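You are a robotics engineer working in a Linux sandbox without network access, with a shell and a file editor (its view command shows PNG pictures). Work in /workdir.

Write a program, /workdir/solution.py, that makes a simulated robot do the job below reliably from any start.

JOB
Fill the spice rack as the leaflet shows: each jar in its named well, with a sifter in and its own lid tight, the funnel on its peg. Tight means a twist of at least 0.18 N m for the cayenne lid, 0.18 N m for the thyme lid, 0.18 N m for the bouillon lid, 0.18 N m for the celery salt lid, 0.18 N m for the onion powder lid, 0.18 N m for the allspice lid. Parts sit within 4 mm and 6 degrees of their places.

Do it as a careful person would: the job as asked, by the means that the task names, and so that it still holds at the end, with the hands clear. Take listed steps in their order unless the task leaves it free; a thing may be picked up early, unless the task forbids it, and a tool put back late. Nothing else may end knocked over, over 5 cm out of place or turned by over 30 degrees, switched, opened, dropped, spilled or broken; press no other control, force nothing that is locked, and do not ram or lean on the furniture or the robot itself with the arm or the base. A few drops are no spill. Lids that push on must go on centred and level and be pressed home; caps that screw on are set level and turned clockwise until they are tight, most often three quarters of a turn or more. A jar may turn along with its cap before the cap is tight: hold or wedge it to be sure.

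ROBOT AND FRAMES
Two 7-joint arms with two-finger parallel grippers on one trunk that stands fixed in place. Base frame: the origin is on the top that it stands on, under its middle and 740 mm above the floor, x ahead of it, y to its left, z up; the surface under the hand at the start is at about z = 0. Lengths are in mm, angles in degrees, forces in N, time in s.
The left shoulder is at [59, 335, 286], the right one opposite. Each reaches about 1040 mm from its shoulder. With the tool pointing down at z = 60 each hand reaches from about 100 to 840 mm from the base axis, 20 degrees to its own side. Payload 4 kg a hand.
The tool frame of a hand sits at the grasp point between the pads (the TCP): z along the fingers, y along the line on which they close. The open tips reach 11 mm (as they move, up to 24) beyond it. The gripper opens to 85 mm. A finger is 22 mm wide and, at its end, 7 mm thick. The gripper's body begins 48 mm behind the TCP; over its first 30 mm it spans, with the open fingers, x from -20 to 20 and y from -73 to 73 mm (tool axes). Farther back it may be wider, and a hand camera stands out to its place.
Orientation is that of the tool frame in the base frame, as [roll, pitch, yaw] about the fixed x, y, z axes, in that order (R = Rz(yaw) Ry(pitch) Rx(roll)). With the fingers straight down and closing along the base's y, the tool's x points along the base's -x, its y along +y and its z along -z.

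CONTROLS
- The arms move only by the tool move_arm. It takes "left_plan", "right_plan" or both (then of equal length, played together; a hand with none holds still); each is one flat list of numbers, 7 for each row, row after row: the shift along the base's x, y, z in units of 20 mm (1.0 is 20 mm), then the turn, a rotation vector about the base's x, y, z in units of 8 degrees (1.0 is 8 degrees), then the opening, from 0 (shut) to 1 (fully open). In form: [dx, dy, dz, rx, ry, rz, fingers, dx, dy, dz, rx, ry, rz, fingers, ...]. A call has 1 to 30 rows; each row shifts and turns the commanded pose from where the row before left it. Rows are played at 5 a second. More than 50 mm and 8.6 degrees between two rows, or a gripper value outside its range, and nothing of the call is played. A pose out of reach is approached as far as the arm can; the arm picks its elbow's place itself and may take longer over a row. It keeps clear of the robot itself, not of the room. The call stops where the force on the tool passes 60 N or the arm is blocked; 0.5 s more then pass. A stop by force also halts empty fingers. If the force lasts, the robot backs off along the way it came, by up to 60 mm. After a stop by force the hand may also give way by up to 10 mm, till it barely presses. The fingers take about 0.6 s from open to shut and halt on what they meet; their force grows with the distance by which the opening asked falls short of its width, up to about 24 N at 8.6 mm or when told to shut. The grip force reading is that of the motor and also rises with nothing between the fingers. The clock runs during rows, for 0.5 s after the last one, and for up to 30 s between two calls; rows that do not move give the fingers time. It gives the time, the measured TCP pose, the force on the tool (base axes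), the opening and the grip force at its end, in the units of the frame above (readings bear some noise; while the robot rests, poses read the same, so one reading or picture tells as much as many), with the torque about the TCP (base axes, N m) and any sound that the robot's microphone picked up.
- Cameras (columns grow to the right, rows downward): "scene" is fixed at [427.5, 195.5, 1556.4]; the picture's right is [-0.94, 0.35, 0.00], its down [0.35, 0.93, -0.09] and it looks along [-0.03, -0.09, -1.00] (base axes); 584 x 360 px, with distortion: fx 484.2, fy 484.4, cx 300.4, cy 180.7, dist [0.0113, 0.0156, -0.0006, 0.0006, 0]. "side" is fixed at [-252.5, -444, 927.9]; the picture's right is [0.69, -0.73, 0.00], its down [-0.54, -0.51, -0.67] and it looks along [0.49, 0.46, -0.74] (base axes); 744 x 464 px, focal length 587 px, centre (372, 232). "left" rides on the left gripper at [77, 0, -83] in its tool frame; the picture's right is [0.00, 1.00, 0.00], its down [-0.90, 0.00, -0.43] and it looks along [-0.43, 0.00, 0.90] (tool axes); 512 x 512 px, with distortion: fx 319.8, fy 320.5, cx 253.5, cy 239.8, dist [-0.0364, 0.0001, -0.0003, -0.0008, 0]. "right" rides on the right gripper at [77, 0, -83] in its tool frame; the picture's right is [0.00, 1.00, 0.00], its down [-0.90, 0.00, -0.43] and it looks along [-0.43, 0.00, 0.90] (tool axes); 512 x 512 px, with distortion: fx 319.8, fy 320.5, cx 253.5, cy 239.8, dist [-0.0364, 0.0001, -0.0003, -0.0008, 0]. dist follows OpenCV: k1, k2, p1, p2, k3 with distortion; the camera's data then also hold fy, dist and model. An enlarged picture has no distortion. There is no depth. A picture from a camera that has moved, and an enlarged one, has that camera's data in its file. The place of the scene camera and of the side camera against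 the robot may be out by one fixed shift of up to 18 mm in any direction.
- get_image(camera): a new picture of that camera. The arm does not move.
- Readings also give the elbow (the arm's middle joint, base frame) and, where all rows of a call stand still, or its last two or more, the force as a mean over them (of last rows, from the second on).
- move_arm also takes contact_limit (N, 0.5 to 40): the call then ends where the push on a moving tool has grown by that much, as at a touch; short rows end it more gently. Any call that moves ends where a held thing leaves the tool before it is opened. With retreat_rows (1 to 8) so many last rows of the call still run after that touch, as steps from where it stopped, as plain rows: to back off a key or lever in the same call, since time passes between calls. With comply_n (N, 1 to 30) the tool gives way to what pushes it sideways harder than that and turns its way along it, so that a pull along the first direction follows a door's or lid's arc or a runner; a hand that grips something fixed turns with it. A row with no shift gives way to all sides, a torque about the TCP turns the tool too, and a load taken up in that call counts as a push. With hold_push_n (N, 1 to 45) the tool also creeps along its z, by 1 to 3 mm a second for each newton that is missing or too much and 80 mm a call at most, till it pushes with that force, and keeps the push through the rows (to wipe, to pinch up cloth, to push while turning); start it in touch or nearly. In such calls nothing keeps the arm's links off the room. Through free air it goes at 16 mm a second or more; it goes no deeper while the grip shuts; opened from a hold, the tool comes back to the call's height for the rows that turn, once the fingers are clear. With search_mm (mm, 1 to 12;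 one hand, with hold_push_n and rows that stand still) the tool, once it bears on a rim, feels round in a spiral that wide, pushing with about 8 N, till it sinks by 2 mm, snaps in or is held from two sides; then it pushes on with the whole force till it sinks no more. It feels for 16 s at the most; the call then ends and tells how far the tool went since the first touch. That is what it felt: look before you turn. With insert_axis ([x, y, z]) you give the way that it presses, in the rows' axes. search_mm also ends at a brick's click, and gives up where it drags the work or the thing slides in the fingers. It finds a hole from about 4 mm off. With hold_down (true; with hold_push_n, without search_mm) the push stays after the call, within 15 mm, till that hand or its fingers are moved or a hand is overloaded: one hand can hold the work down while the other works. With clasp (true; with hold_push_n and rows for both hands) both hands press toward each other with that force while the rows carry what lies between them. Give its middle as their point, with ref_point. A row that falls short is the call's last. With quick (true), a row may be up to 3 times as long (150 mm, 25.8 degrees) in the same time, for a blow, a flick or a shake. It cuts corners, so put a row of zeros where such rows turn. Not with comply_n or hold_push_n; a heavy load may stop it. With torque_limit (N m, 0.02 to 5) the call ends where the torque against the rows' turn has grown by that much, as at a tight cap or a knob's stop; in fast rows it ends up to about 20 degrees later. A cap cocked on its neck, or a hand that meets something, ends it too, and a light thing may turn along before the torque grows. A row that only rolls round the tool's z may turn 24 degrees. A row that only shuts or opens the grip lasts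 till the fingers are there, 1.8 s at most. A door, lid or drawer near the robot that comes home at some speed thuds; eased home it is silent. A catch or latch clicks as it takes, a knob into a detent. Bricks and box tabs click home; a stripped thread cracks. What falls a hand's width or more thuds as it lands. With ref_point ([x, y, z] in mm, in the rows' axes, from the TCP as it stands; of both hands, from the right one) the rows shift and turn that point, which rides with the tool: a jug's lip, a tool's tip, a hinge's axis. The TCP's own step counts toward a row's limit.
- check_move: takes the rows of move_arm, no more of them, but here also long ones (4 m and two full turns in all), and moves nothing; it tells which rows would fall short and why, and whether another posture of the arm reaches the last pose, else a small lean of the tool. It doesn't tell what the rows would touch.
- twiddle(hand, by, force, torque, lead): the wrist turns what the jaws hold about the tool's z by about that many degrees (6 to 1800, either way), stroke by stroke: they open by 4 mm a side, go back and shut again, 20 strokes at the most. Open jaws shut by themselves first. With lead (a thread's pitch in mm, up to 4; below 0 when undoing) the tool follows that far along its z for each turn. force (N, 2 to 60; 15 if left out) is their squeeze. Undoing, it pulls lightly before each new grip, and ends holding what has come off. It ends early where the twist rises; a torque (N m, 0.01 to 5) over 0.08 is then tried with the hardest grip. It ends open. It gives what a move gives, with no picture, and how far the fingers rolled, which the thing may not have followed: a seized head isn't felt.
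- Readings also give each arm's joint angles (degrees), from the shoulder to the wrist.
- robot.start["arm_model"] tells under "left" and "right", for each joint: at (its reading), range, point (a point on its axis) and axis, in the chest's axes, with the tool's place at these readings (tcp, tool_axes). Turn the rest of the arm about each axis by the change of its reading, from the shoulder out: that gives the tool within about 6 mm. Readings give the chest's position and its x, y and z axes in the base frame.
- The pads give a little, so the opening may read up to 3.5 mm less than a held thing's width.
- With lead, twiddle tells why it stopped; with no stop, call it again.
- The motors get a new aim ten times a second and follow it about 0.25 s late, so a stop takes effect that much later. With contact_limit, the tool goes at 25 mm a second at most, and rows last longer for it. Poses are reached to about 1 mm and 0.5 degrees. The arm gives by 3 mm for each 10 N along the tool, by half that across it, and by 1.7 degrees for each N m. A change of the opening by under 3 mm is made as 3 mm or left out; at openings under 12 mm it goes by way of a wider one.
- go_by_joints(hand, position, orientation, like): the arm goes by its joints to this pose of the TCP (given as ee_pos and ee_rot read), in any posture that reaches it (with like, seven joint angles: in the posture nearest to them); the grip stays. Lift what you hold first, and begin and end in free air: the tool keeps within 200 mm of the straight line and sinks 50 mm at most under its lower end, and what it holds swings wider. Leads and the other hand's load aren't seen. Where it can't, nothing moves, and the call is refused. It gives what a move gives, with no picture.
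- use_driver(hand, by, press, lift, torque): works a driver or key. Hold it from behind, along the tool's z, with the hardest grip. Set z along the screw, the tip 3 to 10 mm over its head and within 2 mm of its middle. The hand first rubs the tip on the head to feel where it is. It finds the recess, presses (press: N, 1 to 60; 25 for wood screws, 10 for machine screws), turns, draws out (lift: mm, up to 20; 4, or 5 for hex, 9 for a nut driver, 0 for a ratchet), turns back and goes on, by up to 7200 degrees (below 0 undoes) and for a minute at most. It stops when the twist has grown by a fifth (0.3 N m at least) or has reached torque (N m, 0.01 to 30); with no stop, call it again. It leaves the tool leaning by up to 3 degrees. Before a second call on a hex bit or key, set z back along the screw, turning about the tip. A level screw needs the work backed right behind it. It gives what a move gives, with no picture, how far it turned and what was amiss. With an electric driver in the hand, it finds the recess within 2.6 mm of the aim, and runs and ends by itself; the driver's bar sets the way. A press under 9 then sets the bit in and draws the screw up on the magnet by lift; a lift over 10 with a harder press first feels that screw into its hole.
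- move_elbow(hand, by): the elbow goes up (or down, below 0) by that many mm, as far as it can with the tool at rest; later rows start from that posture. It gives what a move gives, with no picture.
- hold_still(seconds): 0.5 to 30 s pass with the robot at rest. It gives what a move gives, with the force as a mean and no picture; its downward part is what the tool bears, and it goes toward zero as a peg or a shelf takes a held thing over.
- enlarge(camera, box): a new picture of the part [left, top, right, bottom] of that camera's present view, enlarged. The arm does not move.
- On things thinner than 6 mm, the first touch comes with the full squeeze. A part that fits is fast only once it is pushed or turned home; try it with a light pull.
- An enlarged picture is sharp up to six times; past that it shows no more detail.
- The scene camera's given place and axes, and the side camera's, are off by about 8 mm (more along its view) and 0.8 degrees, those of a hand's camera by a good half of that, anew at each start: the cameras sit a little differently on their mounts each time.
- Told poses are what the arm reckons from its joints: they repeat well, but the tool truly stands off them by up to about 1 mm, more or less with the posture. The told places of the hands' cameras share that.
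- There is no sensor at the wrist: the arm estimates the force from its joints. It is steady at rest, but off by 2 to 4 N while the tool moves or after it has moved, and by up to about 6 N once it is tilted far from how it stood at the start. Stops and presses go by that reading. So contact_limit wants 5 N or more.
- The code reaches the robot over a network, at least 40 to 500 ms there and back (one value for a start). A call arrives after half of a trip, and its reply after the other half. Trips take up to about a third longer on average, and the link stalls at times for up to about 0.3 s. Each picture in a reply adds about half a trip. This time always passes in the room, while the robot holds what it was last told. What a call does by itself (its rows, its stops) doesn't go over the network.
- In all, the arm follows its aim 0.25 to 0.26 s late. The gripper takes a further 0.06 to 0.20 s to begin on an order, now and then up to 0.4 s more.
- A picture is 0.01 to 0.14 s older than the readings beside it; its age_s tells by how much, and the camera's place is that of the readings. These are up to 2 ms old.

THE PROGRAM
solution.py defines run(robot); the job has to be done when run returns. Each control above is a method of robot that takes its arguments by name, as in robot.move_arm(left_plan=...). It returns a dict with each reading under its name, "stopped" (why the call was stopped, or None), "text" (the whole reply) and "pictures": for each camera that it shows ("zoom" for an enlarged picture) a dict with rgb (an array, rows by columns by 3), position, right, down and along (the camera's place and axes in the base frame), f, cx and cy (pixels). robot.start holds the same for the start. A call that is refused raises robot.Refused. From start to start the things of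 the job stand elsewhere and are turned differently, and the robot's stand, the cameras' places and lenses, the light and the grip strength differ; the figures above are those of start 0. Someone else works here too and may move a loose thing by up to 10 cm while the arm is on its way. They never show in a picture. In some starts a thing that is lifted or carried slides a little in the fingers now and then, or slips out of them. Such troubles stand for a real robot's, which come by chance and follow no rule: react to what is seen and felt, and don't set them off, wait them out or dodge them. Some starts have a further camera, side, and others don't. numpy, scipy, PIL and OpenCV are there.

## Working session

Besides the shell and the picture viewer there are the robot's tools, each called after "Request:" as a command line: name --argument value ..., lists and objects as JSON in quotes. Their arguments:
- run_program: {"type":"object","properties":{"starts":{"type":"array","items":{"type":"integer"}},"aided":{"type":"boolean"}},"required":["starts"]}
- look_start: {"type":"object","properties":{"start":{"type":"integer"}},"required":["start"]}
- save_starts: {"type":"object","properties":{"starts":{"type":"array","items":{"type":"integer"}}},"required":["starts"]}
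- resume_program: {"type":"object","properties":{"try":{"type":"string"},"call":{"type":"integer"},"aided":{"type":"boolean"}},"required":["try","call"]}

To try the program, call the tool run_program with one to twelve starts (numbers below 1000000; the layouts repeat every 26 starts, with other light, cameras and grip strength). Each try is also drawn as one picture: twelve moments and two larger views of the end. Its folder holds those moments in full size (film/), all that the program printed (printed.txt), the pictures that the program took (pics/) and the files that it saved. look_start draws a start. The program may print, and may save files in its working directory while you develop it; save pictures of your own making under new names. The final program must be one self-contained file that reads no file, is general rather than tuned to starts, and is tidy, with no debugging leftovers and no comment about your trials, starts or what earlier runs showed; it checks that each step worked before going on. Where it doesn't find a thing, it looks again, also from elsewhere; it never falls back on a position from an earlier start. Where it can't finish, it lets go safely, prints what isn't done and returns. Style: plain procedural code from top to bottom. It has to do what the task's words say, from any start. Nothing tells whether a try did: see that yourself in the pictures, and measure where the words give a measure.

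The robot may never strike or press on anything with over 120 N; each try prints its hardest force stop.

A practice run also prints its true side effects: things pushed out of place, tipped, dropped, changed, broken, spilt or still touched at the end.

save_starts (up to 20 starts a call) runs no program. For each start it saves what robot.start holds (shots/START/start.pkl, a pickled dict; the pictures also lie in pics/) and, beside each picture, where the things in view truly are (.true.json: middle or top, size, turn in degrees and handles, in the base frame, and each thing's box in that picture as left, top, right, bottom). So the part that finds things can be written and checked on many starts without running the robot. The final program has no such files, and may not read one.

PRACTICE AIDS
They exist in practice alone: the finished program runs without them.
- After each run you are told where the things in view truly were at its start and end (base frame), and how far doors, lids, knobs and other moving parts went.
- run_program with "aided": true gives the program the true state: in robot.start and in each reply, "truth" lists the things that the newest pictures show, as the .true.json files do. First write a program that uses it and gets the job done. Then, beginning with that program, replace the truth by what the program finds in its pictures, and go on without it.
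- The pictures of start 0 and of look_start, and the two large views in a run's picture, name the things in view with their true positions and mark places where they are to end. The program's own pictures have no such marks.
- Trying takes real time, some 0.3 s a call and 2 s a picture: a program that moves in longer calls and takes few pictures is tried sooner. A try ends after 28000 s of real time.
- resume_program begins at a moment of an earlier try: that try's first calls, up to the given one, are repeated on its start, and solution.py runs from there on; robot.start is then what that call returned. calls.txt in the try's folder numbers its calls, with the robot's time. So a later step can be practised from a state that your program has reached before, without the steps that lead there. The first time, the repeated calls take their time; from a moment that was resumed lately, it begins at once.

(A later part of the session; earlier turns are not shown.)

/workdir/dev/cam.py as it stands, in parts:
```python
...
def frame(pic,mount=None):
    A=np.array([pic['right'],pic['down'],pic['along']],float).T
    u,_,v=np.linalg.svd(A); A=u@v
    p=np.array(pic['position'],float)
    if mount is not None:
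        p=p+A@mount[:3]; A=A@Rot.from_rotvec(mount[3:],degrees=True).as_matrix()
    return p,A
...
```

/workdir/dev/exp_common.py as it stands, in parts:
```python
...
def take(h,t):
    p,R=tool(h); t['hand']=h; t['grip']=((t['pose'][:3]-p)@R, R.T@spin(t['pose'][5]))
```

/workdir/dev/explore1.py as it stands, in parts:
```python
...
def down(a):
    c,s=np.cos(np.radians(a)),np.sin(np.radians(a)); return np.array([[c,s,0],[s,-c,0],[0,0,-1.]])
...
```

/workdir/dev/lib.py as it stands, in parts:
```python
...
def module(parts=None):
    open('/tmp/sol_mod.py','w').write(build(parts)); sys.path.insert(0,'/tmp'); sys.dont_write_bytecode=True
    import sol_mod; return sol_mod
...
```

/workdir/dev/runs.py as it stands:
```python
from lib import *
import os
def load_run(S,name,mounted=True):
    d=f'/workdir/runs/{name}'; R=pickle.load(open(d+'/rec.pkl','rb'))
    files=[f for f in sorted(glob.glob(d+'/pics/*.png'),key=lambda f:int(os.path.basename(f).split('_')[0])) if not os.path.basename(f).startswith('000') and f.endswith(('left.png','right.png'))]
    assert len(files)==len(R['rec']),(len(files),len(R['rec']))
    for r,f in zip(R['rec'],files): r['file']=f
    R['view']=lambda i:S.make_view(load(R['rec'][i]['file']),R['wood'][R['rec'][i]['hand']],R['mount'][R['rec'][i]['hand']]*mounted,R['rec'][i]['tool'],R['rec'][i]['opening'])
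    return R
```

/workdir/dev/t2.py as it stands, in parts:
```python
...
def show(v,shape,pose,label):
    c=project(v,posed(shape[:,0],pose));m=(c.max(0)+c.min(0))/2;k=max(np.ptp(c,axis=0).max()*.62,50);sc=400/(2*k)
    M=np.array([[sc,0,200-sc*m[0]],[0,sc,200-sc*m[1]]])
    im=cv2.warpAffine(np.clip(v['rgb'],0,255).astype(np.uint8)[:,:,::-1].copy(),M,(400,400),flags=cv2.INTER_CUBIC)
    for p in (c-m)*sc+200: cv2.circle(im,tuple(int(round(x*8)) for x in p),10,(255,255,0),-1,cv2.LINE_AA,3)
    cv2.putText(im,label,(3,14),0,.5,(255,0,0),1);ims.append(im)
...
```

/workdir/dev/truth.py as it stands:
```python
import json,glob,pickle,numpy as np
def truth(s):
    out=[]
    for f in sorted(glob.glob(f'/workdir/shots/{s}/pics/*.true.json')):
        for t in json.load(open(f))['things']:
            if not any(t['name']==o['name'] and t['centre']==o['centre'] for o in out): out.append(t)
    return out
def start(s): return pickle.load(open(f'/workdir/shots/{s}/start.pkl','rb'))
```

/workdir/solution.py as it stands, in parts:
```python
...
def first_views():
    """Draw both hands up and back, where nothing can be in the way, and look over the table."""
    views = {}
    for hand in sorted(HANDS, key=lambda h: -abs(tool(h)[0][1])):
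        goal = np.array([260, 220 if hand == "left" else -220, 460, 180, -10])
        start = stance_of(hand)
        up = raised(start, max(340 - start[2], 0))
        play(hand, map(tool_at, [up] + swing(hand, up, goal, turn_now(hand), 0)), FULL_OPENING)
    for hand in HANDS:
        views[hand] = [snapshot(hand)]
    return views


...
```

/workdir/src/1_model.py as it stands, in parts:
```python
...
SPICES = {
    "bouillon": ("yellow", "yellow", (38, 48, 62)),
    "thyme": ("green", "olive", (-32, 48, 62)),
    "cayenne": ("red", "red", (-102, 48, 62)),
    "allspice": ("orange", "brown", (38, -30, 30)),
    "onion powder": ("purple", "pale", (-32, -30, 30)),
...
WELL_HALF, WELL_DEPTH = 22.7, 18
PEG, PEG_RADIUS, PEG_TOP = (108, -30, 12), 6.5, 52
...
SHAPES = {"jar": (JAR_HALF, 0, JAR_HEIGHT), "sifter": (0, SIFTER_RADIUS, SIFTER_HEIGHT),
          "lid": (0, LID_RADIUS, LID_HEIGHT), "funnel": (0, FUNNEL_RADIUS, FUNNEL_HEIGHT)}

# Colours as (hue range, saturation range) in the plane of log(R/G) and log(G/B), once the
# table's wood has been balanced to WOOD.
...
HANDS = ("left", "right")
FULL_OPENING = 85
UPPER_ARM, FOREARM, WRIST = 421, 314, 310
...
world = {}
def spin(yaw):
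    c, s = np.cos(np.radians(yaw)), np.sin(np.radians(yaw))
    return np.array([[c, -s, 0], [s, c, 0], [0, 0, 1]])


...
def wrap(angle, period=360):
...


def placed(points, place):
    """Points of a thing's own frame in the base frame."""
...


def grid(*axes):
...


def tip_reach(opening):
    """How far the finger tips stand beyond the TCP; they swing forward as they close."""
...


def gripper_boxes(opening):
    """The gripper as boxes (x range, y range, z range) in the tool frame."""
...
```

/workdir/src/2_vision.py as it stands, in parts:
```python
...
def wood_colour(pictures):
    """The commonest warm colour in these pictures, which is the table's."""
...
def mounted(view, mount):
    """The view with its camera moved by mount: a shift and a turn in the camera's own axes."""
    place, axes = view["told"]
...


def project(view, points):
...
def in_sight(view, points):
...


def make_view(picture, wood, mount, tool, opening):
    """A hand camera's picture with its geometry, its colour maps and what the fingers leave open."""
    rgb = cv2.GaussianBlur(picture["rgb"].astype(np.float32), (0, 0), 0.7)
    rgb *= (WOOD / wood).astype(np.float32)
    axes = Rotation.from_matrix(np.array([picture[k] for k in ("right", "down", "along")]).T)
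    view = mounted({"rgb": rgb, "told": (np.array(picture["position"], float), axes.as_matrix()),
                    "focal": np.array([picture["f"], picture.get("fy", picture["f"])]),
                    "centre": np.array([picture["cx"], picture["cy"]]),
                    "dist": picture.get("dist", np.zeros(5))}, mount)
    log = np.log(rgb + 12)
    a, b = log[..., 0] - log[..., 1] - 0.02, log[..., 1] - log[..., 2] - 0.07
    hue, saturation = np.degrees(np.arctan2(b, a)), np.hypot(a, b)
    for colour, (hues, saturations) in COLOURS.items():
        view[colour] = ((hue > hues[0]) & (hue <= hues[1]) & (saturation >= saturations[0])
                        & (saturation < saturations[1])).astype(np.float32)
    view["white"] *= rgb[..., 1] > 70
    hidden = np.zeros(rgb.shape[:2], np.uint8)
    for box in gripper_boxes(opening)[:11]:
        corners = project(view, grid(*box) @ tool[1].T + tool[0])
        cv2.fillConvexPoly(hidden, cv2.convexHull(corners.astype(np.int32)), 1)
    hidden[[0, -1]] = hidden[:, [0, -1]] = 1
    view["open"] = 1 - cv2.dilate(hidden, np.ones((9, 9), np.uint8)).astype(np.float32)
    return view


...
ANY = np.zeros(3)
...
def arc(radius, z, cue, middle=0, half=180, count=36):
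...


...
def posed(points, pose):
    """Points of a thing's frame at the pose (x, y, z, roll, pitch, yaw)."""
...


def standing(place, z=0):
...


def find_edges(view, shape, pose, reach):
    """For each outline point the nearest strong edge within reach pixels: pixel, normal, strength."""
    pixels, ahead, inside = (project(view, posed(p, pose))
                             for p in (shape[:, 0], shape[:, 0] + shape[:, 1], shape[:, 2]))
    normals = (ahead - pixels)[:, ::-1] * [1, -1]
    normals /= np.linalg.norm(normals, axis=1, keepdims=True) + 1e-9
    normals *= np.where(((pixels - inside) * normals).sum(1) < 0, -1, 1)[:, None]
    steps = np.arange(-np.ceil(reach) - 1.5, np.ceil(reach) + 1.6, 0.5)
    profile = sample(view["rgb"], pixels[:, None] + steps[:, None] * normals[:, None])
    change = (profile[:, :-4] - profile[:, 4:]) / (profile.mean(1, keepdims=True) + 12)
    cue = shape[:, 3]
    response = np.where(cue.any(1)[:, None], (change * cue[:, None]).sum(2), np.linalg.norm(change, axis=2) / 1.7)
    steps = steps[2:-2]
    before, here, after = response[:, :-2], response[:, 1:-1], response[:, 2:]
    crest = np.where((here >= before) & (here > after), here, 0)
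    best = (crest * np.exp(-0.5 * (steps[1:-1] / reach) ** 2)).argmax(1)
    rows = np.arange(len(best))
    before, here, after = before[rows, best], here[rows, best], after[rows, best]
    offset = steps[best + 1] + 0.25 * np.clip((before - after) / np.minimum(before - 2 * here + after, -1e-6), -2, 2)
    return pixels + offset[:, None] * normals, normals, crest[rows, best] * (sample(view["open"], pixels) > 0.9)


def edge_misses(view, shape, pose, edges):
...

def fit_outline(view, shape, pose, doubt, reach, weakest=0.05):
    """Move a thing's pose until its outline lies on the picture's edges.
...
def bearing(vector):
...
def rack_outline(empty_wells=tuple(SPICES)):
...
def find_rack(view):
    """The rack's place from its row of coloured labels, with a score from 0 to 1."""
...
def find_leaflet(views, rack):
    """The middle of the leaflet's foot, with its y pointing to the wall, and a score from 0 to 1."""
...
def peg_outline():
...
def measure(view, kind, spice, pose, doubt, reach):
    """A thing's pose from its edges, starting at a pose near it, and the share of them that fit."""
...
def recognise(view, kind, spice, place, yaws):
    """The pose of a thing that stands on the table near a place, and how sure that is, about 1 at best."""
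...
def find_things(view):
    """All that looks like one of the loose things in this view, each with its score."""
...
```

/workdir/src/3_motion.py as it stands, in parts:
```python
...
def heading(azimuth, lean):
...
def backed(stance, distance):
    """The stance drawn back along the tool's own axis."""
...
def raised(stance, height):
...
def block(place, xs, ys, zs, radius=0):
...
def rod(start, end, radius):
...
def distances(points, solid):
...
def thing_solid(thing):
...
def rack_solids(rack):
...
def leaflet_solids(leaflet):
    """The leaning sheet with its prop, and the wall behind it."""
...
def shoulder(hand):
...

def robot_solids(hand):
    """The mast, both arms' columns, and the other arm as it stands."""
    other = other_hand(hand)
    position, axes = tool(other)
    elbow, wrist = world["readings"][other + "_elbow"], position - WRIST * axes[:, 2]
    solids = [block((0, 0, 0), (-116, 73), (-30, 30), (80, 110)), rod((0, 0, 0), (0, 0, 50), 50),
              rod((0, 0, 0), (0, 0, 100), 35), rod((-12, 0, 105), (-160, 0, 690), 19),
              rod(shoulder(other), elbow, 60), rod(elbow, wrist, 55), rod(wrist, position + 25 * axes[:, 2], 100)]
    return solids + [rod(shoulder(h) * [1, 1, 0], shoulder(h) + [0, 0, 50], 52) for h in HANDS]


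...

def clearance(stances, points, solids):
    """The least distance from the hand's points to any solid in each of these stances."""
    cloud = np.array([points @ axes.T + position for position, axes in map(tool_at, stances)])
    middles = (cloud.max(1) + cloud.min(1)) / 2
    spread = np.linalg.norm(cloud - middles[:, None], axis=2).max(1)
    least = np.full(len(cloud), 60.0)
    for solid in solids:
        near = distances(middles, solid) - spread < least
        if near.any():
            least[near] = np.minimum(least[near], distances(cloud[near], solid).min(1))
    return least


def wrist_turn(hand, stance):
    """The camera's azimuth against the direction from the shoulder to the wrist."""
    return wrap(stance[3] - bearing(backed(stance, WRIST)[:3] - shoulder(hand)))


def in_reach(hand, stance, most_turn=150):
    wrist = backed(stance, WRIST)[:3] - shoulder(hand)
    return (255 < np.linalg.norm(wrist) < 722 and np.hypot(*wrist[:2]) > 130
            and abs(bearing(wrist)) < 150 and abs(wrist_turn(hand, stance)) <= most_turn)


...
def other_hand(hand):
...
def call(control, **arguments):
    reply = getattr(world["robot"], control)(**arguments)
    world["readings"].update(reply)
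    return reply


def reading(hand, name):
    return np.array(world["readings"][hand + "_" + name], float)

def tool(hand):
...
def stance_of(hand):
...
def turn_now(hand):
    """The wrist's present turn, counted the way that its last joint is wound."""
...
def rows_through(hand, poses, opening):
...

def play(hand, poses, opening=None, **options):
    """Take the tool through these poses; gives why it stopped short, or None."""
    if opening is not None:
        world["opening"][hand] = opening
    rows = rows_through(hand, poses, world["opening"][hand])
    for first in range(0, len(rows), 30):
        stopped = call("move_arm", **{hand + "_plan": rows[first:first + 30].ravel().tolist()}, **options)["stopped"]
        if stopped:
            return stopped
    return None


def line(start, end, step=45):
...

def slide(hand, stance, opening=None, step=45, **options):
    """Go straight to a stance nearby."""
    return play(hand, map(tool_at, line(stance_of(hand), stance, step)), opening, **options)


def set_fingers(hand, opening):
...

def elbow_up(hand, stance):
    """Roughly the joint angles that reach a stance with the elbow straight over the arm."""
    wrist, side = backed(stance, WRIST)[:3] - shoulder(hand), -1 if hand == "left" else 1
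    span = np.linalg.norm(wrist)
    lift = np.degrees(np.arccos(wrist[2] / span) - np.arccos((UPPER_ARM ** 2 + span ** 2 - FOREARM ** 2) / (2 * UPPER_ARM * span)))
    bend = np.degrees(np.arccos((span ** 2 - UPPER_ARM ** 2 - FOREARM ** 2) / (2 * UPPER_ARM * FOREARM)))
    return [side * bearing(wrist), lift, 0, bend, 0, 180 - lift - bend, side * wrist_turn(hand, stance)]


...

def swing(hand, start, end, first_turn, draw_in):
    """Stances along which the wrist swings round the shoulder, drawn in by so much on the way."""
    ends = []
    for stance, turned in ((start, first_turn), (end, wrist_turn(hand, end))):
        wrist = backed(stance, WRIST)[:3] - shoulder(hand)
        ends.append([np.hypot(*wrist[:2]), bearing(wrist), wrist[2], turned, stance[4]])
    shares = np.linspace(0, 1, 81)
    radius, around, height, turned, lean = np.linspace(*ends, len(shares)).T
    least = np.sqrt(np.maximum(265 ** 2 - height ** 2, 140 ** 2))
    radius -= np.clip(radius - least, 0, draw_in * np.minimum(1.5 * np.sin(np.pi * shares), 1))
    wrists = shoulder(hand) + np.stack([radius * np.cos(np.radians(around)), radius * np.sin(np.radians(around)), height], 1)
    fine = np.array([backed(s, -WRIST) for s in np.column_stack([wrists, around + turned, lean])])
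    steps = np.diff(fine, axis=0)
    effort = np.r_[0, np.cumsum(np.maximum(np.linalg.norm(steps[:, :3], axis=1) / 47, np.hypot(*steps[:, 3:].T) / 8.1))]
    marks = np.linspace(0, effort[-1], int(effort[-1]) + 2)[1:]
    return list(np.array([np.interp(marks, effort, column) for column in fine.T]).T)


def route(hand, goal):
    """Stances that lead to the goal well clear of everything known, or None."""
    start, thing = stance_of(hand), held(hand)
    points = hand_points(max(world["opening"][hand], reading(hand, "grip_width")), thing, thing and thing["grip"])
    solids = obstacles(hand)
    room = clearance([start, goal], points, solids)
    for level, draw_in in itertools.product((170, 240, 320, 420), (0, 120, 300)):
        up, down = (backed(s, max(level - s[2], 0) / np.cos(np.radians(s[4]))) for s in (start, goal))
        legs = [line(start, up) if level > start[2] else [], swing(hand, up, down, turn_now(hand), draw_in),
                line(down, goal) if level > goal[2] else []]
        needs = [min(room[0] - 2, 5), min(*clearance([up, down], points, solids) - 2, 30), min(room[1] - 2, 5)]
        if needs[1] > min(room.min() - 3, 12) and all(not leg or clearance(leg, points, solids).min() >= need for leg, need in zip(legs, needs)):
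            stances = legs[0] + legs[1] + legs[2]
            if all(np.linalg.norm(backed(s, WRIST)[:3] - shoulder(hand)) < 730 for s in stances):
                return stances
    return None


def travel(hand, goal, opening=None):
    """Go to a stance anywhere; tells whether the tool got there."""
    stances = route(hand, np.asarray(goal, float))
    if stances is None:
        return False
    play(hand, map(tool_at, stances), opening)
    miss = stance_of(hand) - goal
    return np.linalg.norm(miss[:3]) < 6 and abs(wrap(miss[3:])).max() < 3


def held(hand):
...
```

```bash
cd /workdir; python3 - <<'E'
p='src/3_motion.py'; s=open(p).read()
a=s.index('def robot_solids(hand):'); b=s.index('def clearance(')
s=s[:a]+'''def fixtures():
    """What stays where it is: the camera mast, the arms' columns, the rack and the leaflet."""
    solids = [block((0, 0, 0), (-116, 73), (-30, 30), (80, 110)), rod((0, 0, 0), (0, 0, 50), 50),
              rod((0, 0, 0), (0, 0, 100), 35), rod((-12, 0, 105), (-160, 0, 690), 19)]
    solids += [rod(shoulder(hand) * [1, 1, 0], shoulder(hand) + [0, 0, 50], 52) for hand in HANDS]
    if world["rack"] is not None:
        solids += rack_solids(world["rack"])
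    if world["leaflet"] is not None:
        solids += leaflet_solids(world["leaflet"])
    return solids


def arm_solids(hand):
    position, axes = tool(hand)
    elbow, wrist = reading(hand, "elbow"), position - WRIST * axes[:, 2]
    return [rod(shoulder(hand), elbow, 60), rod(elbow, wrist, 55), rod(wrist, position + 25 * axes[:, 2], 100)]


def obstacles(apart_from=None):
    return fixtures() + [thing_solid(thing) for thing in world["things"] if not thing["hand"] and thing is not apart_from]


def box_points(box, spacing):
    return grid(*(np.linspace(low, high, int(np.ceil((high - low) / spacing)) + 1) for low, high in box))


def hand_points(opening, thing=None):
    """Points all over the hand, and over a thing that it holds, in the tool frame."""
    boxes = gripper_boxes(opening)
    points = [box_points(box, 12) for box in boxes[:10]] + [box_points(box, 24) for box in boxes[10:]]
    points += [arc(40 if z > -170 else 55, z, ANY, count=12)[:, 0] for z in range(-100, -WRIST - 50, -35)]
    if thing:
        offset, lean = thing["grip"]
        points.append(body_points(thing["kind"]) @ heading(0, lean) + offset)
    return np.vstack(points)


'''+s[b:]
s=s.replace('''def in_reach(hand, stance, most_turn=150):
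    wrist = backed(stance, WRIST)[:3] - shoulder(hand)
    return (255 < np.linalg.norm(wrist) < 722 and np.hypot(*wrist[:2]) > 130
            and abs(bearing(wrist)) < 150 and abs(wrist_turn(hand, stance)) <= most_turn)
''','''def wrist_from_shoulder(hand, stance):
    return backed(stance, WRIST)[:3] - shoulder(hand)


def wrist_turn(hand, stance):
    """The camera's azimuth against the direction from the shoulder to the wrist."""
    return wrap(stance[3] - bearing(wrist_from_shoulder(hand, stance)))


def in_reach(hand, stance):
    wrist = wrist_from_shoulder(hand, stance)
    return (255 < np.linalg.norm(wrist) < 722 and np.hypot(*wrist[:2]) > 130
            and abs(bearing(wrist)) < 150 and abs(wrist_turn(hand, stance)) <= 150)
''')
s=s.replace('''def wrist_turn(hand, stance):
    """The camera's azimuth against the direction from the shoulder to the wrist."""
    return wrap(stance[3] - bearing(backed(stance, WRIST)[:3] - shoulder(hand)))


''','')
s=s.replace('''    reply = getattr(world["robot"], control)(**arguments)
    world["readings"].update(reply)
    return reply
''','''    try:
        reply = getattr(world["robot"], control)(**arguments)
    except world["robot"].Refused as refusal:
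        return {"stopped": f"refused: {refusal}"}
    world["readings"].update(reply)
    return reply
''')
s=s.replace('''def play(hand, poses, opening=None, **options):
    """Take the tool through these poses; gives why it stopped short, or None."""
    if opening is not None:
        world["opening"][hand] = opening
    rows = rows_through(hand, poses, world["opening"][hand])
''','''def play(hand, stances, **options):
    """Take the tool through these stances; gives why it stopped short, or None."""
    rows = rows_through(hand, map(tool_at, stances), world["opening"][hand])
''')
s=s.replace('''def slide(hand, stance, opening=None, step=45, **options):
    """Go straight to a stance nearby."""
    return play(hand, map(tool_at, line(stance_of(hand), stance, step)), opening, **options)
''','''def slide(hand, stance, step=45, **options):
    """Go straight to a stance nearby."""
    return play(hand, line(stance_of(hand), stance, step), **options)
''')
a=s.index('def elbow_up('); b=s.index('def swing(')
s=s[:a]+'''def square_elbow(hand):
    """Bring the elbow back over the arm if it has wandered off and the empty hand has room."""
    stance, side = stance_of(hand), -1 if hand == "left" else 1
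    if abs(reading(hand, "joint angles")[2]) < 25 or held(hand) or not in_reach(hand, stance):
        return
    if clearance([stance], hand_points(FULL_OPENING), obstacles() + arm_solids(other_hand(hand)))[0] < 45:
        return
    wrist = wrist_from_shoulder(hand, stance)
    span = np.linalg.norm(wrist)
    lift = np.degrees(np.arccos(wrist[2] / span) - np.arccos((UPPER_ARM ** 2 + span ** 2 - FOREARM ** 2) / (2 * UPPER_ARM * span)))
    bend = np.degrees(np.arccos((span ** 2 - UPPER_ARM ** 2 - FOREARM ** 2) / (2 * UPPER_ARM * FOREARM)))
    joints = np.round([side * bearing(wrist), lift, 0, bend, 0, 180 - lift - bend, side * wrist_turn(hand, stance)], 1)
    call("go_by_joints", hand=hand, position=stance[:3].tolist(), orientation=reading(hand, "ee_rot").tolist(), like=joints.tolist())


'''+s[b:]
s=s.replace('wrist = backed(stance, WRIST)[:3] - shoulder(hand)\n        ends','wrist = wrist_from_shoulder(hand, stance)\n        ends')
s=s.replace('''    start, thing = stance_of(hand), held(hand)
    points = hand_points(max(world["opening"][hand], reading(hand, "grip_width")), thing, thing and thing["grip"])
    solids = obstacles(hand)
''','''    start = stance_of(hand)
    points = hand_points(max(world["opening"][hand], reading(hand, "grip_width")), held(hand))
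    solids = obstacles() + arm_solids(other_hand(hand))
''')
s=s.replace('np.linalg.norm(backed(s, WRIST)[:3] - shoulder(hand)) < 730','np.linalg.norm(wrist_from_shoulder(hand, s)) < 730')
s=s.replace('''def travel(hand, goal, opening=None):''','def travel(hand, goal):').replace('''    play(hand, map(tool_at, stances), opening)
''','''    play(hand, stances)
    square_elbow(hand)
''')
open(p,'w').write(s)

p='src/2_vision.py'; s=open(p).read()
s=s.replace('''def find_edges(''','''def body_points(kind):
    """Points all round a thing, in its own frame."""
    half, radius, height = SHAPES[kind]
    if half:
        return grid(*[np.linspace(-half, half, 5)] * 2, np.linspace(0, height, 5))
    return np.vstack([arc(radius, z, ANY, count=16)[:, 0] for z in np.linspace(0, height, 3)])


def hiding(view, things):
    """The view without the parts that these things cover."""
    hidden = np.zeros(view["open"].shape, np.uint8)
    for thing in things:
        pixels = project(view, posed(body_points(thing["kind"]), thing["pose"]))
        cv2.fillConvexPoly(hidden, cv2.convexHull(pixels.astype(np.int32)), 1)
    return dict(view, open=view["open"] * (1 - cv2.dilate(hidden, np.ones((7, 7), np.uint8))))


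def find_edges(''')
s=s.replace('''    view["white"] *= rgb[..., 1] > 70
''','''    view["white"] *= rgb[..., 1] > 70
''')
open(p,'w').write(s)
E
cat > src/4_look.py <<'E'


# ---------------------------------------------------------------------------------------------
# Looking around
# ---------------------------------------------------------------------------------------------

def snapshot(hand):
    picture = call("get_image", camera=hand)["pictures"][hand]
    if hand not in world["wood"]:
        world["wood"][hand] = wood_colour([picture])
    return make_view(picture, world["wood"][hand], world["mount"][hand], tool(hand), reading(hand, "grip_width"))


def usable(hand, stances, room=25):
    """Those of the stances that the empty hand can take."""
    stances = [s for s in stances if in_reach(hand, s)]
    if not stances:
        return []
    gaps = clearance(stances, hand_points(FULL_OPENING), obstacles() + arm_solids(other_hand(hand)))
    return [s for s, gap in zip(stances, gaps) if gap >= room]


def around_shoulder(hand, radius, around, height, turned=0):
    """An upright stance; around counts outward from straight ahead."""
    around *= 1 if hand == "left" else -1
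    return np.array([*(shoulder(hand) + spin(around) @ [radius, 0, 0])[:2], height, around + turned, 0])


def viewpoint(point, height, azimuth):
    """The upright stance that brings a point to the middle of the picture's open part."""
    return np.array([*(point[:2] + spin(azimuth)[:2, 0] * (0.22 * height - 65)), height, azimuth, 0])


def park(hand, work=()):
    """Take the hand out of the way, high up on its own side and far from the places of work."""
    def distance(stance):
        return min([np.hypot(*(stance[:2] - place[:2])) for place in [world["rack"], *work]] + [420])

    places = [around_shoulder(hand, radius, around, 380) for around in (45, 70, 20, 95, -10, -35) for radius in (260, 180)]
    places = sorted(usable(hand, places, 45), key=lambda place: -distance(place))
    if any(np.linalg.norm(place[:3] - tool(hand)[0]) < 10 and distance(place) > distance(places[0]) - 30 for place in places):
        return
    any(travel(hand, place) for place in places)


def views_from(hand, choices):
    """A picture from the first usable stance of each list."""
    world["opening"][hand] = FULL_OPENING if not held(hand) else 0
    for stances in choices:
        if any(travel(hand, stance) for stance in usable(hand, stances, 35)[:2]):
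            yield snapshot(hand)


def views_round(hand, point, heights):
    """Pictures of a place from all round."""
    outward, sense = bearing(point[:2] - shoulder(hand)[:2]), -1 if turn_now(hand) > 0 else 1
    return views_from(hand, [[viewpoint(point, z, outward + sense * turned) for z in (height, 200, 330, 420)]
                             for turned, height in zip((-135, -45, 45, 135), heights)])


def sweep(hand, height, turned, angles):
    """Pictures from a circle round the shoulder, drawn in where something is in the way."""
    turned *= 1 if hand == "left" else -1
    return views_from(hand, [[around_shoulder(hand, radius, around, height, turned) for radius in (400, 310, 220)]
                             for around in angles])


def first_views():
    """Draw both hands up and back, where nothing can be in the way, and look over the table."""
    for hand in sorted(HANDS, key=lambda h: -abs(tool(h)[0][1])):
        start, goal = stance_of(hand), np.array([260, 220 if hand == "left" else -220, 460, 180, -10])
        up = raised(start, max(340 - start[2], 0))
        play(hand, [up] + swing(hand, up, goal, turn_now(hand), 0))
        square_elbow(hand)
    return {hand: [snapshot(hand)] for hand in HANDS}


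def calibrate(hand, views):
    """Fit the camera's mount, and with it the rack's place, to all views that show the empty rack."""
    shape, sightings = rack_outline(), []
    for view in views:
        score, place = find_rack(view)
        if score > 0.6:
            pose, fit = fit_outline(view, shape, standing(place), (8, 8, 6, 1.5, 1.5, 3), 4)
            if fit > 0.6:
                sightings.append((view, find_edges(view, shape, pose, 1.5), pose[[0, 1, 5]]))
    sightings = [s for s in sightings if np.hypot(*(s[2] - sightings[-1][2])[:2]) < 30]
    if not sightings:
        return
    known = world["calibrated"] and np.hypot(*(world["rack"] - sightings[-1][2])[:2]) < 15

    def misses(figures):
        mount, place, strays = figures[:6], figures[6:9], figures[9:].reshape(-1, 3)
        parts = [edge_misses(mounted(view, mount), shape, standing(place) + [*stray, 0, 0, 0], edges)[edges[2] > 0.06]
                 for (view, edges, _), stray in zip(sightings, strays)]
        return np.concatenate([np.arcsinh(part / 0.4) * 0.4 / 0.6 for part in parts]
                              + [mount / [3, 3, 4, 0.5, 0.5, 0.5], strays.ravel() / 0.4,
                                 known * wrap(place - world["rack"]) / [0.7, 0.7, 0.2]])

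    figures = least_squares(misses, np.r_[np.zeros(6), sightings[-1][2], np.zeros(3 * len(sightings))]).x
    world["mount"][hand] = figures[:6]
    if not known and len(sightings) > 2:
        world["rack"], world["calibrated"] = figures[6:9], True


def get_bearings():
    """Find the rack, the leaflet and the loose things, and calibrate both cameras; tells whether the rack is there."""
    views = first_views()
    score, rack = max((find_rack(views[hand][0]) for hand in HANDS), key=lambda found: found[0])
    for hand, around in itertools.product(HANDS, (-40, 0, 40)):
        if score < 0.6:
            for view in views_from(hand, [[around_shoulder(hand, 200, around, 480)]]):
                views[hand].append(view)
                score, rack = max((score, rack), find_rack(view), key=lambda found: found[0])
    if score < 0.6:
        return False
    score, leaflet = find_leaflet(views["left"] + views["right"], rack)
    if score < 0.25:
        away = rack[2] + (0 if (spin(rack[2]) @ [0, 1, 0])[:2] @ rack[:2] > 0 else 180)
        leaflet = np.array([*placed((0, 100, 0), (*rack[:2], away))[:2], away])
    world.update(rack=rack, leaflet=leaflet)
    for hand in sorted(HANDS, key=lambda h: np.hypot(*(rack - shoulder(h))[:2])):
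        park(other_hand(hand))
        views[hand] += views_round(hand, placed((-32, 0, 0), world["rack"]), (260, 180, 260, 180))
        views[hand] += sweep(hand, 400, 90, (-85, -45, -5, 35, 75, 115))
        calibrate(hand, views[hand])
    take_note([mounted(view, world["mount"][hand]) for hand in HANDS for view in views[hand]])
    return True


# ---------------------------------------------------------------------------------------------
# Keeping track of the things
# ---------------------------------------------------------------------------------------------

def is_like(one, other, within=np.inf):
    return (one["kind"], one["spice"]) == (other["kind"], other["spice"]) and np.hypot(*(one["pose"] - other["pose"])[:2]) < within


def without(things, thing):
    return [other for other in things if other is not thing]


def is_loose(thing):
    return not thing["hand"] and not thing["seat"]


def one_is_missing(thing):
    return sum(is_like(thing, other) for other in world["things"]) < (len(SPICES) if thing["kind"] == "sifter" else 1)


def explained(sighting, solids):
    """Whether the line of sight through a sighting's top meets one of these solids."""
    camera = sighting["camera"]
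    ray = sighting["pose"][:3] + [0, 0, SHAPES[sighting["kind"]][2] - 6] - camera
    points = camera + np.linspace(0.2, -camera[2] / ray[2], 100)[:, None] * ray
    return any(distances(points, solid).min() < 0 for solid in solids)


def evidence(sightings):
    return max(s["score"] for s in sightings) + 0.03 * min(len(sightings) - 1, 3)


def take_note(views):
    """Bring the list of loose things up to date with what these views show."""
    solids = fixtures() + [thing_solid(thing) for thing in world["things"] if thing["seat"]]
    sightings = [s for view in views for s in find_things(view)
                 if not explained(s, solids) and sum(is_like(s, miss, 15) for miss in world["misses"]) < 2]
    unseen = []
    for thing in filter(is_loose, world["things"]):
        same = [s for s in sightings if is_like(s, thing, 8) and s["score"] > 0.7]
        if same:
            thing["pose"] = max(same, key=lambda s: s["score"])["pose"]
            solids.append(thing_solid(thing))
        else:
            unseen.append(thing)
    sightings = [s for s in sightings if not explained(s, solids)]
    while sightings:
        group = max(([other for other in sightings if is_like(s, other, 10)] for s in sightings), key=evidence)
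        if evidence(group) < 0.82:
            return
        best = max(group, key=lambda s: s["score"])
        found = {"kind": best["kind"], "spice": best["spice"], "hand": None, "seat": None, "failed": [],
                 "pose": np.r_[np.median([s["pose"][:2] for s in group], 0), best["pose"][2:]]}
        gone = [t for t in unseen if is_like(t, found, 35) or (not one_is_missing(found) and is_like(t, found, 150)
                and any(in_sight(view, posed(body_points(t["kind"]), t["pose"])).all() for view in views))]
        if gone:
            thing = min(gone, key=lambda t: np.linalg.norm((t["pose"] - found["pose"])[:2]))
            world["things"], unseen = without(world["things"], thing), without(unseen, thing)
        accepted = one_is_missing(found)
        if accepted:
            world["things"].append(found)
            world["ground"].append(found["pose"][:2])
        sightings = [s for s in sightings if not is_like(s, found, 10) and s is not best
                     and not (accepted and explained(s, [thing_solid(found)]))]


def look_for(thing, hand, near):
    """Look from one place after another until no thing of this sort is missing: round its last place, or all over."""
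    for hand in (hand, other_hand(hand)):
        if not one_is_missing(thing):
            break
        park(other_hand(hand), [thing["pose"]] * near)
        if near:
            above = [viewpoint(thing["pose"], z, stance_of(hand)[3]) for z in (260, 330)]
            views = itertools.chain(views_from(hand, [above]), views_round(hand, thing["pose"], (300,) * 4))
        else:
            views = itertools.chain(sweep(hand, 300, -90, (135, 100, 65, 30, -5, -40, -70, -100, -130)),
                                    sweep(hand, 330, 0, (-130, -100, -65, -30, 5, 40, 75, 110)),
                                    sweep(hand, 260, 140, (135, 100, 65, 30, -5, -40, -70, -100, -130)))
        for view in views:
            take_note([view])
            if not one_is_missing(thing):
                break
    return not one_is_missing(thing)


def lose(hand, thing):
    """Strike a thing that isn't where it was thought to be off the list, and look for it nearby."""
    world["things"] = without(world["things"], thing)
    world["misses"].append(thing)
    look_for(thing, hand, near=True)
E
cat > src/5_task.py <<'E'


# ---------------------------------------------------------------------------------------------
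# Picking up and setting down. A grip is the held thing's foot in the tool frame and the lean at
# which the tool holds it upright.
# ---------------------------------------------------------------------------------------------

def grasp_stance(thing, azimuth, lean):
    height, _, width = GRIPS[thing["kind"]]
    return backed([*thing["pose"][:3] + [0, 0, height], azimuth, lean], tip_reach(width))


def grip_on(hand, pose):
    position, axes = tool(hand)
    foot, top = (posed(np.array([[0, 0, 0], [0, 0, 1]]), pose) - position) @ axes
    return foot, np.degrees(np.arctan2((top - foot)[0], -(top - foot)[2]))


def held_pose(thing):
    (position, axes), stance = tool(thing["hand"]), stance_of(thing["hand"])
    return np.array([*position + axes @ thing["grip"][0], 0, thing["grip"][1] - stance[4], stance[3]])


def holding_stance(grip, foot, azimuth):
    """The stance in which a thing held by this grip stands upright with its foot at that point."""
    return np.array([*foot[:3] - heading(azimuth, grip[1]) @ grip[0], azimuth, grip[1]])


def holds(hand, kind):
    return abs(reading(hand, "grip_width") - GRIPS[kind][2]) < 4


def ranked(hand, stances, opening, solids, rises):
    """The stances that the hand can come down to along its own axis, each with a cost, best first."""
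    stances = [s for s in stances if all(in_reach(hand, backed(s, rise)) for rise in rises)]
    if not stances:
        return []
    points = hand_points(opening)
    rooms = np.min([clearance([backed(s, rise) for s in stances], points, solids) for rise in rises], 0)
    spans = [np.linalg.norm(wrist_from_shoulder(hand, backed(s, rises[-1]))) for s in stances]
    costs = [40 / min(room, 20) + abs(wrist_turn(hand, s)) / 60 + abs(s[4]) / 10 + max(span - 670, 290 - span, 0) / 10
             if room > 2 else np.inf for s, room, span in zip(stances, rooms, spans)]
    return [(costs[i], stances[i]) for i in np.argsort(costs) if costs[i] < np.inf]


def grasps(hand, thing, leans):
    azimuths = thing["pose"][5] + np.arange(0, 360, 90 if thing["kind"] == "jar" else 15)
    stances = [grasp_stance(thing, azimuth, lean) for lean in leans for azimuth in azimuths]
    stances = [s for s in stances if not any(h == hand and abs(wrap(s[3:] - failed[3:])).max() < 8 for h, failed in thing["failed"])]
    return ranked(hand, stances, GRIPS[thing["kind"]][1], obstacles(thing), (0, 25, 60, FIRST_LOOK))


def locate(view, thing):
    """A thing's pose from close by, or None if it isn't at its place."""
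    kind, spice = thing["kind"], thing["spice"]
    pose, score = recognise(view, kind, spice, thing["pose"], thing["pose"][5] + np.arange(-15, 16, 3))
    if kind == "jar":
        finer, fit = measure(view, kind, spice, pose, (2, 2, 0, 0, 0, 4), 2.5)
        pose = finer if fit > 0.6 else pose
    note("locate", kind, spice, pose[[0, 1, 5]], (pose - thing["pose"])[[0, 1, 5]], score)
    return pose if score > 0.6 else None


def pick_up(hand, thing, stance):
    """Take a thing from the table, looking twice on the way down; tells whether the hand has it."""
    kind = thing["kind"]
    world["opening"][hand] = GRIPS[kind][1]
    if not travel(hand, backed(stance, FIRST_LOOK)):
        thing["failed"].append((hand, stance))
        return False
    for rise in (LAST_LOOK, 0):
        view, expected = snapshot(hand), thing["pose"]
        if rise:
            take_note([view])
        pose = locate(view, thing) if any(other is thing for other in world["things"]) else None
        twist = wrap(pose[5] - expected[5], 90) if pose is not None and kind == "jar" else 0
        if pose is None or np.hypot(*(pose - expected)[:2]) > 8 or abs(twist) > 16:
            slide(hand, backed(stance, FIRST_LOOK))
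            if pose is None:
                lose(hand, thing)
            else:
                thing["pose"] = pose
            return False
        thing["pose"] = pose
        stance = grasp_stance(thing, stance[3] + twist, stance[4])
        if slide(hand, backed(stance, rise), 15, contact_limit=7):
            break
    else:
        set_fingers(hand, 0)
        if holds(hand, kind):
            offset, lean = grip_on(hand, thing["pose"])
            thing.update(hand=hand, grip=(offset, lean))
            slide(hand, backed(raised(stance, 10), LAST_LOOK), 20)
            return True
        set_fingers(hand, GRIPS[kind][1])
    note("grasp failed", kind, stance_of(hand) - stance, reading(hand, "grip_width"))
    thing["failed"].append((hand, stance))
    slide(hand, backed(stance, FIRST_LOOK))
    return False


def still_holds(hand, thing):
    """Whether the thing is still in the hand; if it has slipped out, look for it."""
    if holds(hand, thing["kind"]):
        return True
    note("slipped", thing["kind"], stance_of(hand), reading(hand, "grip_width"))
    thing["pose"], thing["hand"] = held_pose(thing), None
    world["things"] = without(world["things"], thing)
    look_for(thing, hand, near=True)
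    return False


def let_go(hand, thing, rise):
    thing["pose"], thing["hand"], thing["failed"] = held_pose(thing), None, []
    set_fingers(hand, GRIPS[thing["kind"]][2] + 12)
    slide(hand, backed(stance_of(hand), rise), 25)


def free_spots():
    """Bare places on the table among the things that stood there, the best first."""
    ground = np.array(world["ground"])
    hull = cv2.convexHull(np.float32([*ground, world["rack"][:2]]))
    spots = grid(*(np.arange(low, high, 25) for low, high in zip(ground.min(0), ground.max(0))), [0])
    spots = np.array([s for s in spots if cv2.pointPolygonTest(hull, tuple(s[:2]), True) > 15
                      and np.hypot(*(ground - s[:2]).T).min() < 110] + [[*place, 0] for place in ground])
    room = np.min([distances(spots + [0, 0, z], solid) for solid in obstacles() for z in (10, 90)], 0)
    costs = np.hypot(*(spots - world["rack"])[:, :2].T) / 20 - np.minimum(room, 85)
    return [spots[i] for i in np.argsort(costs) if room[i] > 35]


def set_down(hand, thing, takers):
    """Stand the held thing on a bare spot, if possible one where one of the takers gets it from straight above."""
    spots, solids = free_spots(), obstacles()
    for spot, choosy in [(spot, True) for spot in spots] + [(spot, False) for spot in spots]:
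        if choosy and not any(280 < np.hypot(*(spot - shoulder(taker))[:2]) < 660 for taker in takers):
            continue
        stances = [holding_stance(thing["grip"], spot, azimuth) for azimuth in range(0, 360, 30)]
        for _, stance in ranked(hand, stances, GRIPS[thing["kind"]][1], solids, (0, 25, 60, FIRST_LOOK))[:3]:
            standing_there = dict(thing, pose=standing((*spot[:2], stance[3])), failed=[])
            if choosy and not any(grasps(taker, standing_there, [0]) for taker in takers):
                continue
            park(other_hand(hand), [spot])
            arrived = travel(hand, backed(raised(stance, 12), LAST_LOOK))
            if not still_holds(hand, thing):
                return
            if arrived:
                slide(hand, raised(stance, 12), 15, contact_limit=7)
                slide(hand, raised(stance, -10), 3, contact_limit=6)
                if still_holds(hand, thing):
                    let_go(hand, thing, FIRST_LOOK)
                    thing["pose"] = standing(thing["pose"][[0, 1, 5]])
                return


# ---------------------------------------------------------------------------------------------
# Fitting the parts into the rack
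# ---------------------------------------------------------------------------------------------

def seat_pose(kind, spice):
    """Where a part's foot rests in the rack; for a lid, where it meets the thread."""
    foot = PEG if kind == "funnel" else np.add(SPICES[spice][2], (0, 0, FITS[kind][0] - WELL_DEPTH))
    return np.array([*placed(foot, world["rack"]), 0, 0, world["rack"][2]])


def placings(hand, kind, spice):
    """Azimuths at which the hand can fit a part, each with a cost, best first."""
    part = {"kind": kind, "pose": seat_pose(kind, spice)}
    turns = {"lid": (90 + STROKE / 2, 270 + STROKE / 2), "funnel": (0, 90, 180, 270)}.get(kind, (90, 270))
    stances = [grasp_stance(part, part["pose"][5] + turned, 0) for turned in turns]
    if kind == "lid":
        stances = [s for s in stances if wrist_turn(hand, s) - STROKE > -160]
    return [(cost, stance[3]) for cost, stance in ranked(hand, stances, GRIPS[kind][2] + 10, fixtures(), (0, sum(FITS[kind][1:3])))]


def move_rack(place):
    """Take the rack, and all that is in it, to be at this place."""
    for thing in world["things"]:
        if thing["seat"]:
            inside = (thing["pose"][:3] - [*world["rack"][:2], 0]) @ spin(world["rack"][2])
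            thing["pose"] = np.array([*placed(inside, place), 0, 0, place[2]])
    world["rack"] = place


def rack_pose(view, place, doubt):
    filled = [thing for thing in world["things"] if thing["seat"]]
    empty = [spice for spice in SPICES if not any(thing["seat"] == ("jar", spice) for thing in filled)]
    shape = np.vstack([rack_outline(empty), peg_outline()])
    return fit_outline(hiding(view, filled), shape, standing(place), (doubt, doubt, 1, 0, 0, doubt / 3), doubt)


def find_rack_again(hand):
    for view in views_round(hand, world["rack"], (300,) * 4):
        score, place = find_rack(view)
        if score > 0.4:
            move_rack(place)
            pose, fit = rack_pose(view, place, 5)
            if fit > 0.45:
                move_rack(pose[[0, 1, 5]])
                return


def take_aim(hand, thing, spice):
    """Measure the held part and its seat in one picture; gives the seat's pose, or None if it isn't seen."""
    view, kind = snapshot(hand), thing["kind"]
    pose, fit = measure(view, kind, thing["spice"], held_pose(thing), (4, 4, 1, 0, 3, 0), 3)
    before = thing["grip"]
    if fit > 0.5:
        thing["grip"] = grip_on(hand, pose)
    note("held", kind, thing["grip"][0] - before[0], thing["grip"][1] - before[1], fit)
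    thing["pose"], seat = held_pose(thing), seat_pose(kind, spice)
    view = hiding(view, [thing])
    if kind in ("jar", "funnel"):
        pose, fit = rack_pose(view, world["rack"], 3)
        if fit > 0.45:
            move_rack(pose[[0, 1, 5]])
        found = seat_pose(kind, spice) + [0, 0, pose[2], 0, 0, 0]
    else:
        below = "jar" if kind == "sifter" else "sifter"
        start = seat_pose(below, spice)
        nearer = [t for t in world["things"] if t["seat"] and np.hypot(*(t["pose"][:2] - view["place"][:2]))
                  < np.hypot(*(start[:2] - view["place"][:2])) - 10]
        pose, fit = measure(hiding(view, nearer), below, spice, start, (3, 3, 1, 0, 0, 1), 3)
        found = seat + [*(pose - start)[:3], 0, 0, 0]
    note("seat", kind, spice, found - seat, fit)
    return found if fit > 0.45 else None


def press(hand, force):
    call("move_arm", **{hand + "_plan": [0.0] * 7 * 6}, hold_push_n=force)


def insert(hand, thing, seat, azimuth, nudges):
    """Ease the part down into its seat, a little to one side and another if it lands on the rim."""
    _, entry, _, force = FITS[thing["kind"]]
    gap = entry + 4
    for nudge in nudges:
        stance = holding_stance(thing["grip"], seat[:3] + nudge, azimuth)
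        slide(hand, raised(stance, gap + 4), 20)
        play(hand, [raised(stance, z) for z in np.arange(gap + 1, -6, -3)], contact_limit=8)
        touch = held_pose(thing)[2] - seat[2]
        if touch < entry - 2.5 and holds(hand, thing["kind"]):
            press(hand, force)
        gap = held_pose(thing)[2] - seat[2]
        note("insert", thing["kind"], nudge[:2], "touch", touch, "gap", gap, stance_of(hand) - stance, reading(hand, "ft_force"))
        if not holds(hand, thing["kind"]):
            return False
        if gap < 2.7:
            return True
    return False


def tighten(hand, lid):
    """Screw the seated lid home; tells whether the twist rose to the torque."""
    lid["pose"], stance = held_pose(lid), stance_of(hand)
    lid["pose"][:2] -= tool(hand)[1][:2, 1] * lid["grip"][0][1]
    set_fingers(hand, GRIPS["lid"][2] + 9)
    slide(hand, grasp_stance(lid, stance[3], 0))
    for _ in range(3):
        reply = call("twiddle", hand=hand, by=720, force=20, torque=TORQUE, lead=THREAD_LEAD)
        note("twiddle", reply.get("fingers rolled"), reply["stopped"], stance_of(hand) - stance)
        world["opening"][hand] = float(reading(hand, "grip_width"))
        if "rose to the torque" in (reply["stopped"] or ""):
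            return True
    return False


def put_in(hand, thing, spice):
    """Fit the held part into the rack and check it; tells whether it is in."""
    kind = thing["kind"]
    _, entry, hover, _ = FITS[kind]
    for nudges in NUDGES:
        for _, azimuth in placings(hand, kind, spice):
            arrived = travel(hand, raised(holding_stance(thing["grip"], seat_pose(kind, spice), azimuth), entry + hover))
            if not still_holds(hand, thing):
                return False
            if arrived:
                break
        else:
            return False
        seat = take_aim(hand, thing, spice)
        if seat is None:
            find_rack_again(hand)
            continue
        azimuth += wrap(seat[5] + 90 - azimuth, 90) * (kind == "jar")
        if insert(hand, thing, seat, azimuth, nudges):
            break
        slide(hand, raised(stance_of(hand), hover), 20)
    else:
        return False
    tight = kind != "lid" or tighten(hand, thing)
    if kind == "lid":
        seat[2] -= THREAD_DEPTH
        slide(hand, raised(stance_of(hand), 60), 25)
    else:
        let_go(hand, thing, 60)
    thing.update(hand=None, seat=(kind, spice), pose=seat)
    pose, fit = measure(snapshot(hand), kind, thing["spice"], seat, (2, 2, 3, 0, 0, 1), 3)
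    note("check", kind, spice, pose - seat, fit)
    return tight and fit > 0.5 and np.linalg.norm((pose - seat)[:3]) < 3.5


# ---------------------------------------------------------------------------------------------
# The job
# ---------------------------------------------------------------------------------------------

def best_grasp(things, takers):
    """Best is a hand that can also fit the part; else it is brought within such a hand's reach first."""
    for hands, leans in ((takers, [0]), (HANDS, [0]), (HANDS, [-15, -25, -35, -45, 15, 30])):
        options = [(cost + takers.get(hand, 0) + 2 * (hand != world["hand"]), thing, hand, stance)
                   for thing in things for hand in hands for cost, stance in grasps(hand, thing, leans)[:1]]
        if options:
            return min(options, key=lambda option: option[0])[1:]
    return None


def fit_part(kind, spice):
    """Find a part, take it and fit it; tells whether that worked."""
    wanted = {"kind": kind, "spice": None if kind == "sifter" else spice, "pose": np.zeros(6)}
    for _ in range(12):
        takers = {hand: cost for hand in HANDS for cost, _ in placings(hand, kind, spice)[:1]}
        things = [thing for thing in world["things"] if is_like(thing, wanted) and is_loose(thing)]
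        if not things and one_is_missing(wanted) and look_for(wanted, world["hand"], near=False):
            continue
        choice = best_grasp(things, takers) if takers else None
        if choice is None:
            return False
        thing, hand, stance = choice
        note("take", kind, spice, hand, stance)
        world["hand"] = hand
        park(other_hand(hand), [stance])
        if not pick_up(hand, thing, stance) or not still_holds(hand, thing):
            continue
        if hand in takers and stance[4] == 0 and put_in(hand, thing, spice):
            return True
        if thing["seat"]:
            return False
        if thing["hand"]:
            set_down(hand, thing, takers)
    return False


def run(robot):
    world.update(robot=robot, readings=dict(robot.start), opening=dict.fromkeys(HANDS, FULL_OPENING), hand=HANDS[0],
                 wood={}, mount={hand: np.zeros(6) for hand in HANDS}, calibrated=False,
                 rack=None, leaflet=None, things=[], misses=[], ground=[])
    if not get_bearings():
        print("Nothing is done: the rack was not found.")
        return
    steps = ([("jar", spice) for spice in SPICES] + [("sifter", spice) for spice in SPICES]
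             + [("lid", spice) for spice in LID_ORDER] + [("funnel", None)])
    undone = []
    for kind, spice in steps:
        if any(spice == other for _, other in undone) or not fit_part(kind, spice):
            undone.append((kind, spice))
    for hand in (world["hand"], other_hand(world["hand"])):
        park(hand)
    if undone:
        print("Not done:", ", ".join(f"{spice} {kind}" if spice else kind for kind, spice in undone))
    else:
        print("The rack is filled.")
E
python3 - <<'E'
p='/workdir/src/1_model.py'; s=open(p).read()
s=s.replace('''# Colours as''','''# How each kind is taken: the finger tips' height on it, the opening on the way down, its width there.
GRIPS = {"jar": (50, 62, 44), "sifter": (9, 54, 36.8), "lid": (10.5, 62, 44.7), "funnel": (36, 40, 12.8)}
FIRST_LOOK, LAST_LOOK = 110, 45

# How each kind is fitted: its seat's height over the jar's foot, how far over the seat it meets
# the rim, how far over that it is aimed from, and the force in N that presses it home.
FITS = {"jar": (0, WELL_DEPTH, 55, 10), "sifter": (74.5, 7.5, 50, 25), "lid": (76.5, 13, 70, 10), "funnel": (0, 40, 60, 6)}
NUDGES = [np.array([[radius * np.cos(angle), radius * np.sin(angle), 0] for angle in np.arange(count) * 2 * np.pi / count])
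          for radius, count in ((0, 1), (0, 1), (1.2, 5), (2.3, 8))]

# The lids: their order, the thread, the turn of the wrist in one stroke, and the twist in N m.
LID_ORDER = ("allspice", "onion powder", "celery salt", "bouillon", "thyme", "cayenne")
THREAD_LEAD, THREAD_DEPTH, STROKE, TORQUE = 3, 5, 100, 0.3

# Colours as''')
open(p,'w').write(s)
E
cat > dev/rec.py <<'E'


import pickle, time, traceback
np.set_printoptions(precision=1, suppress=True, linewidth=200)
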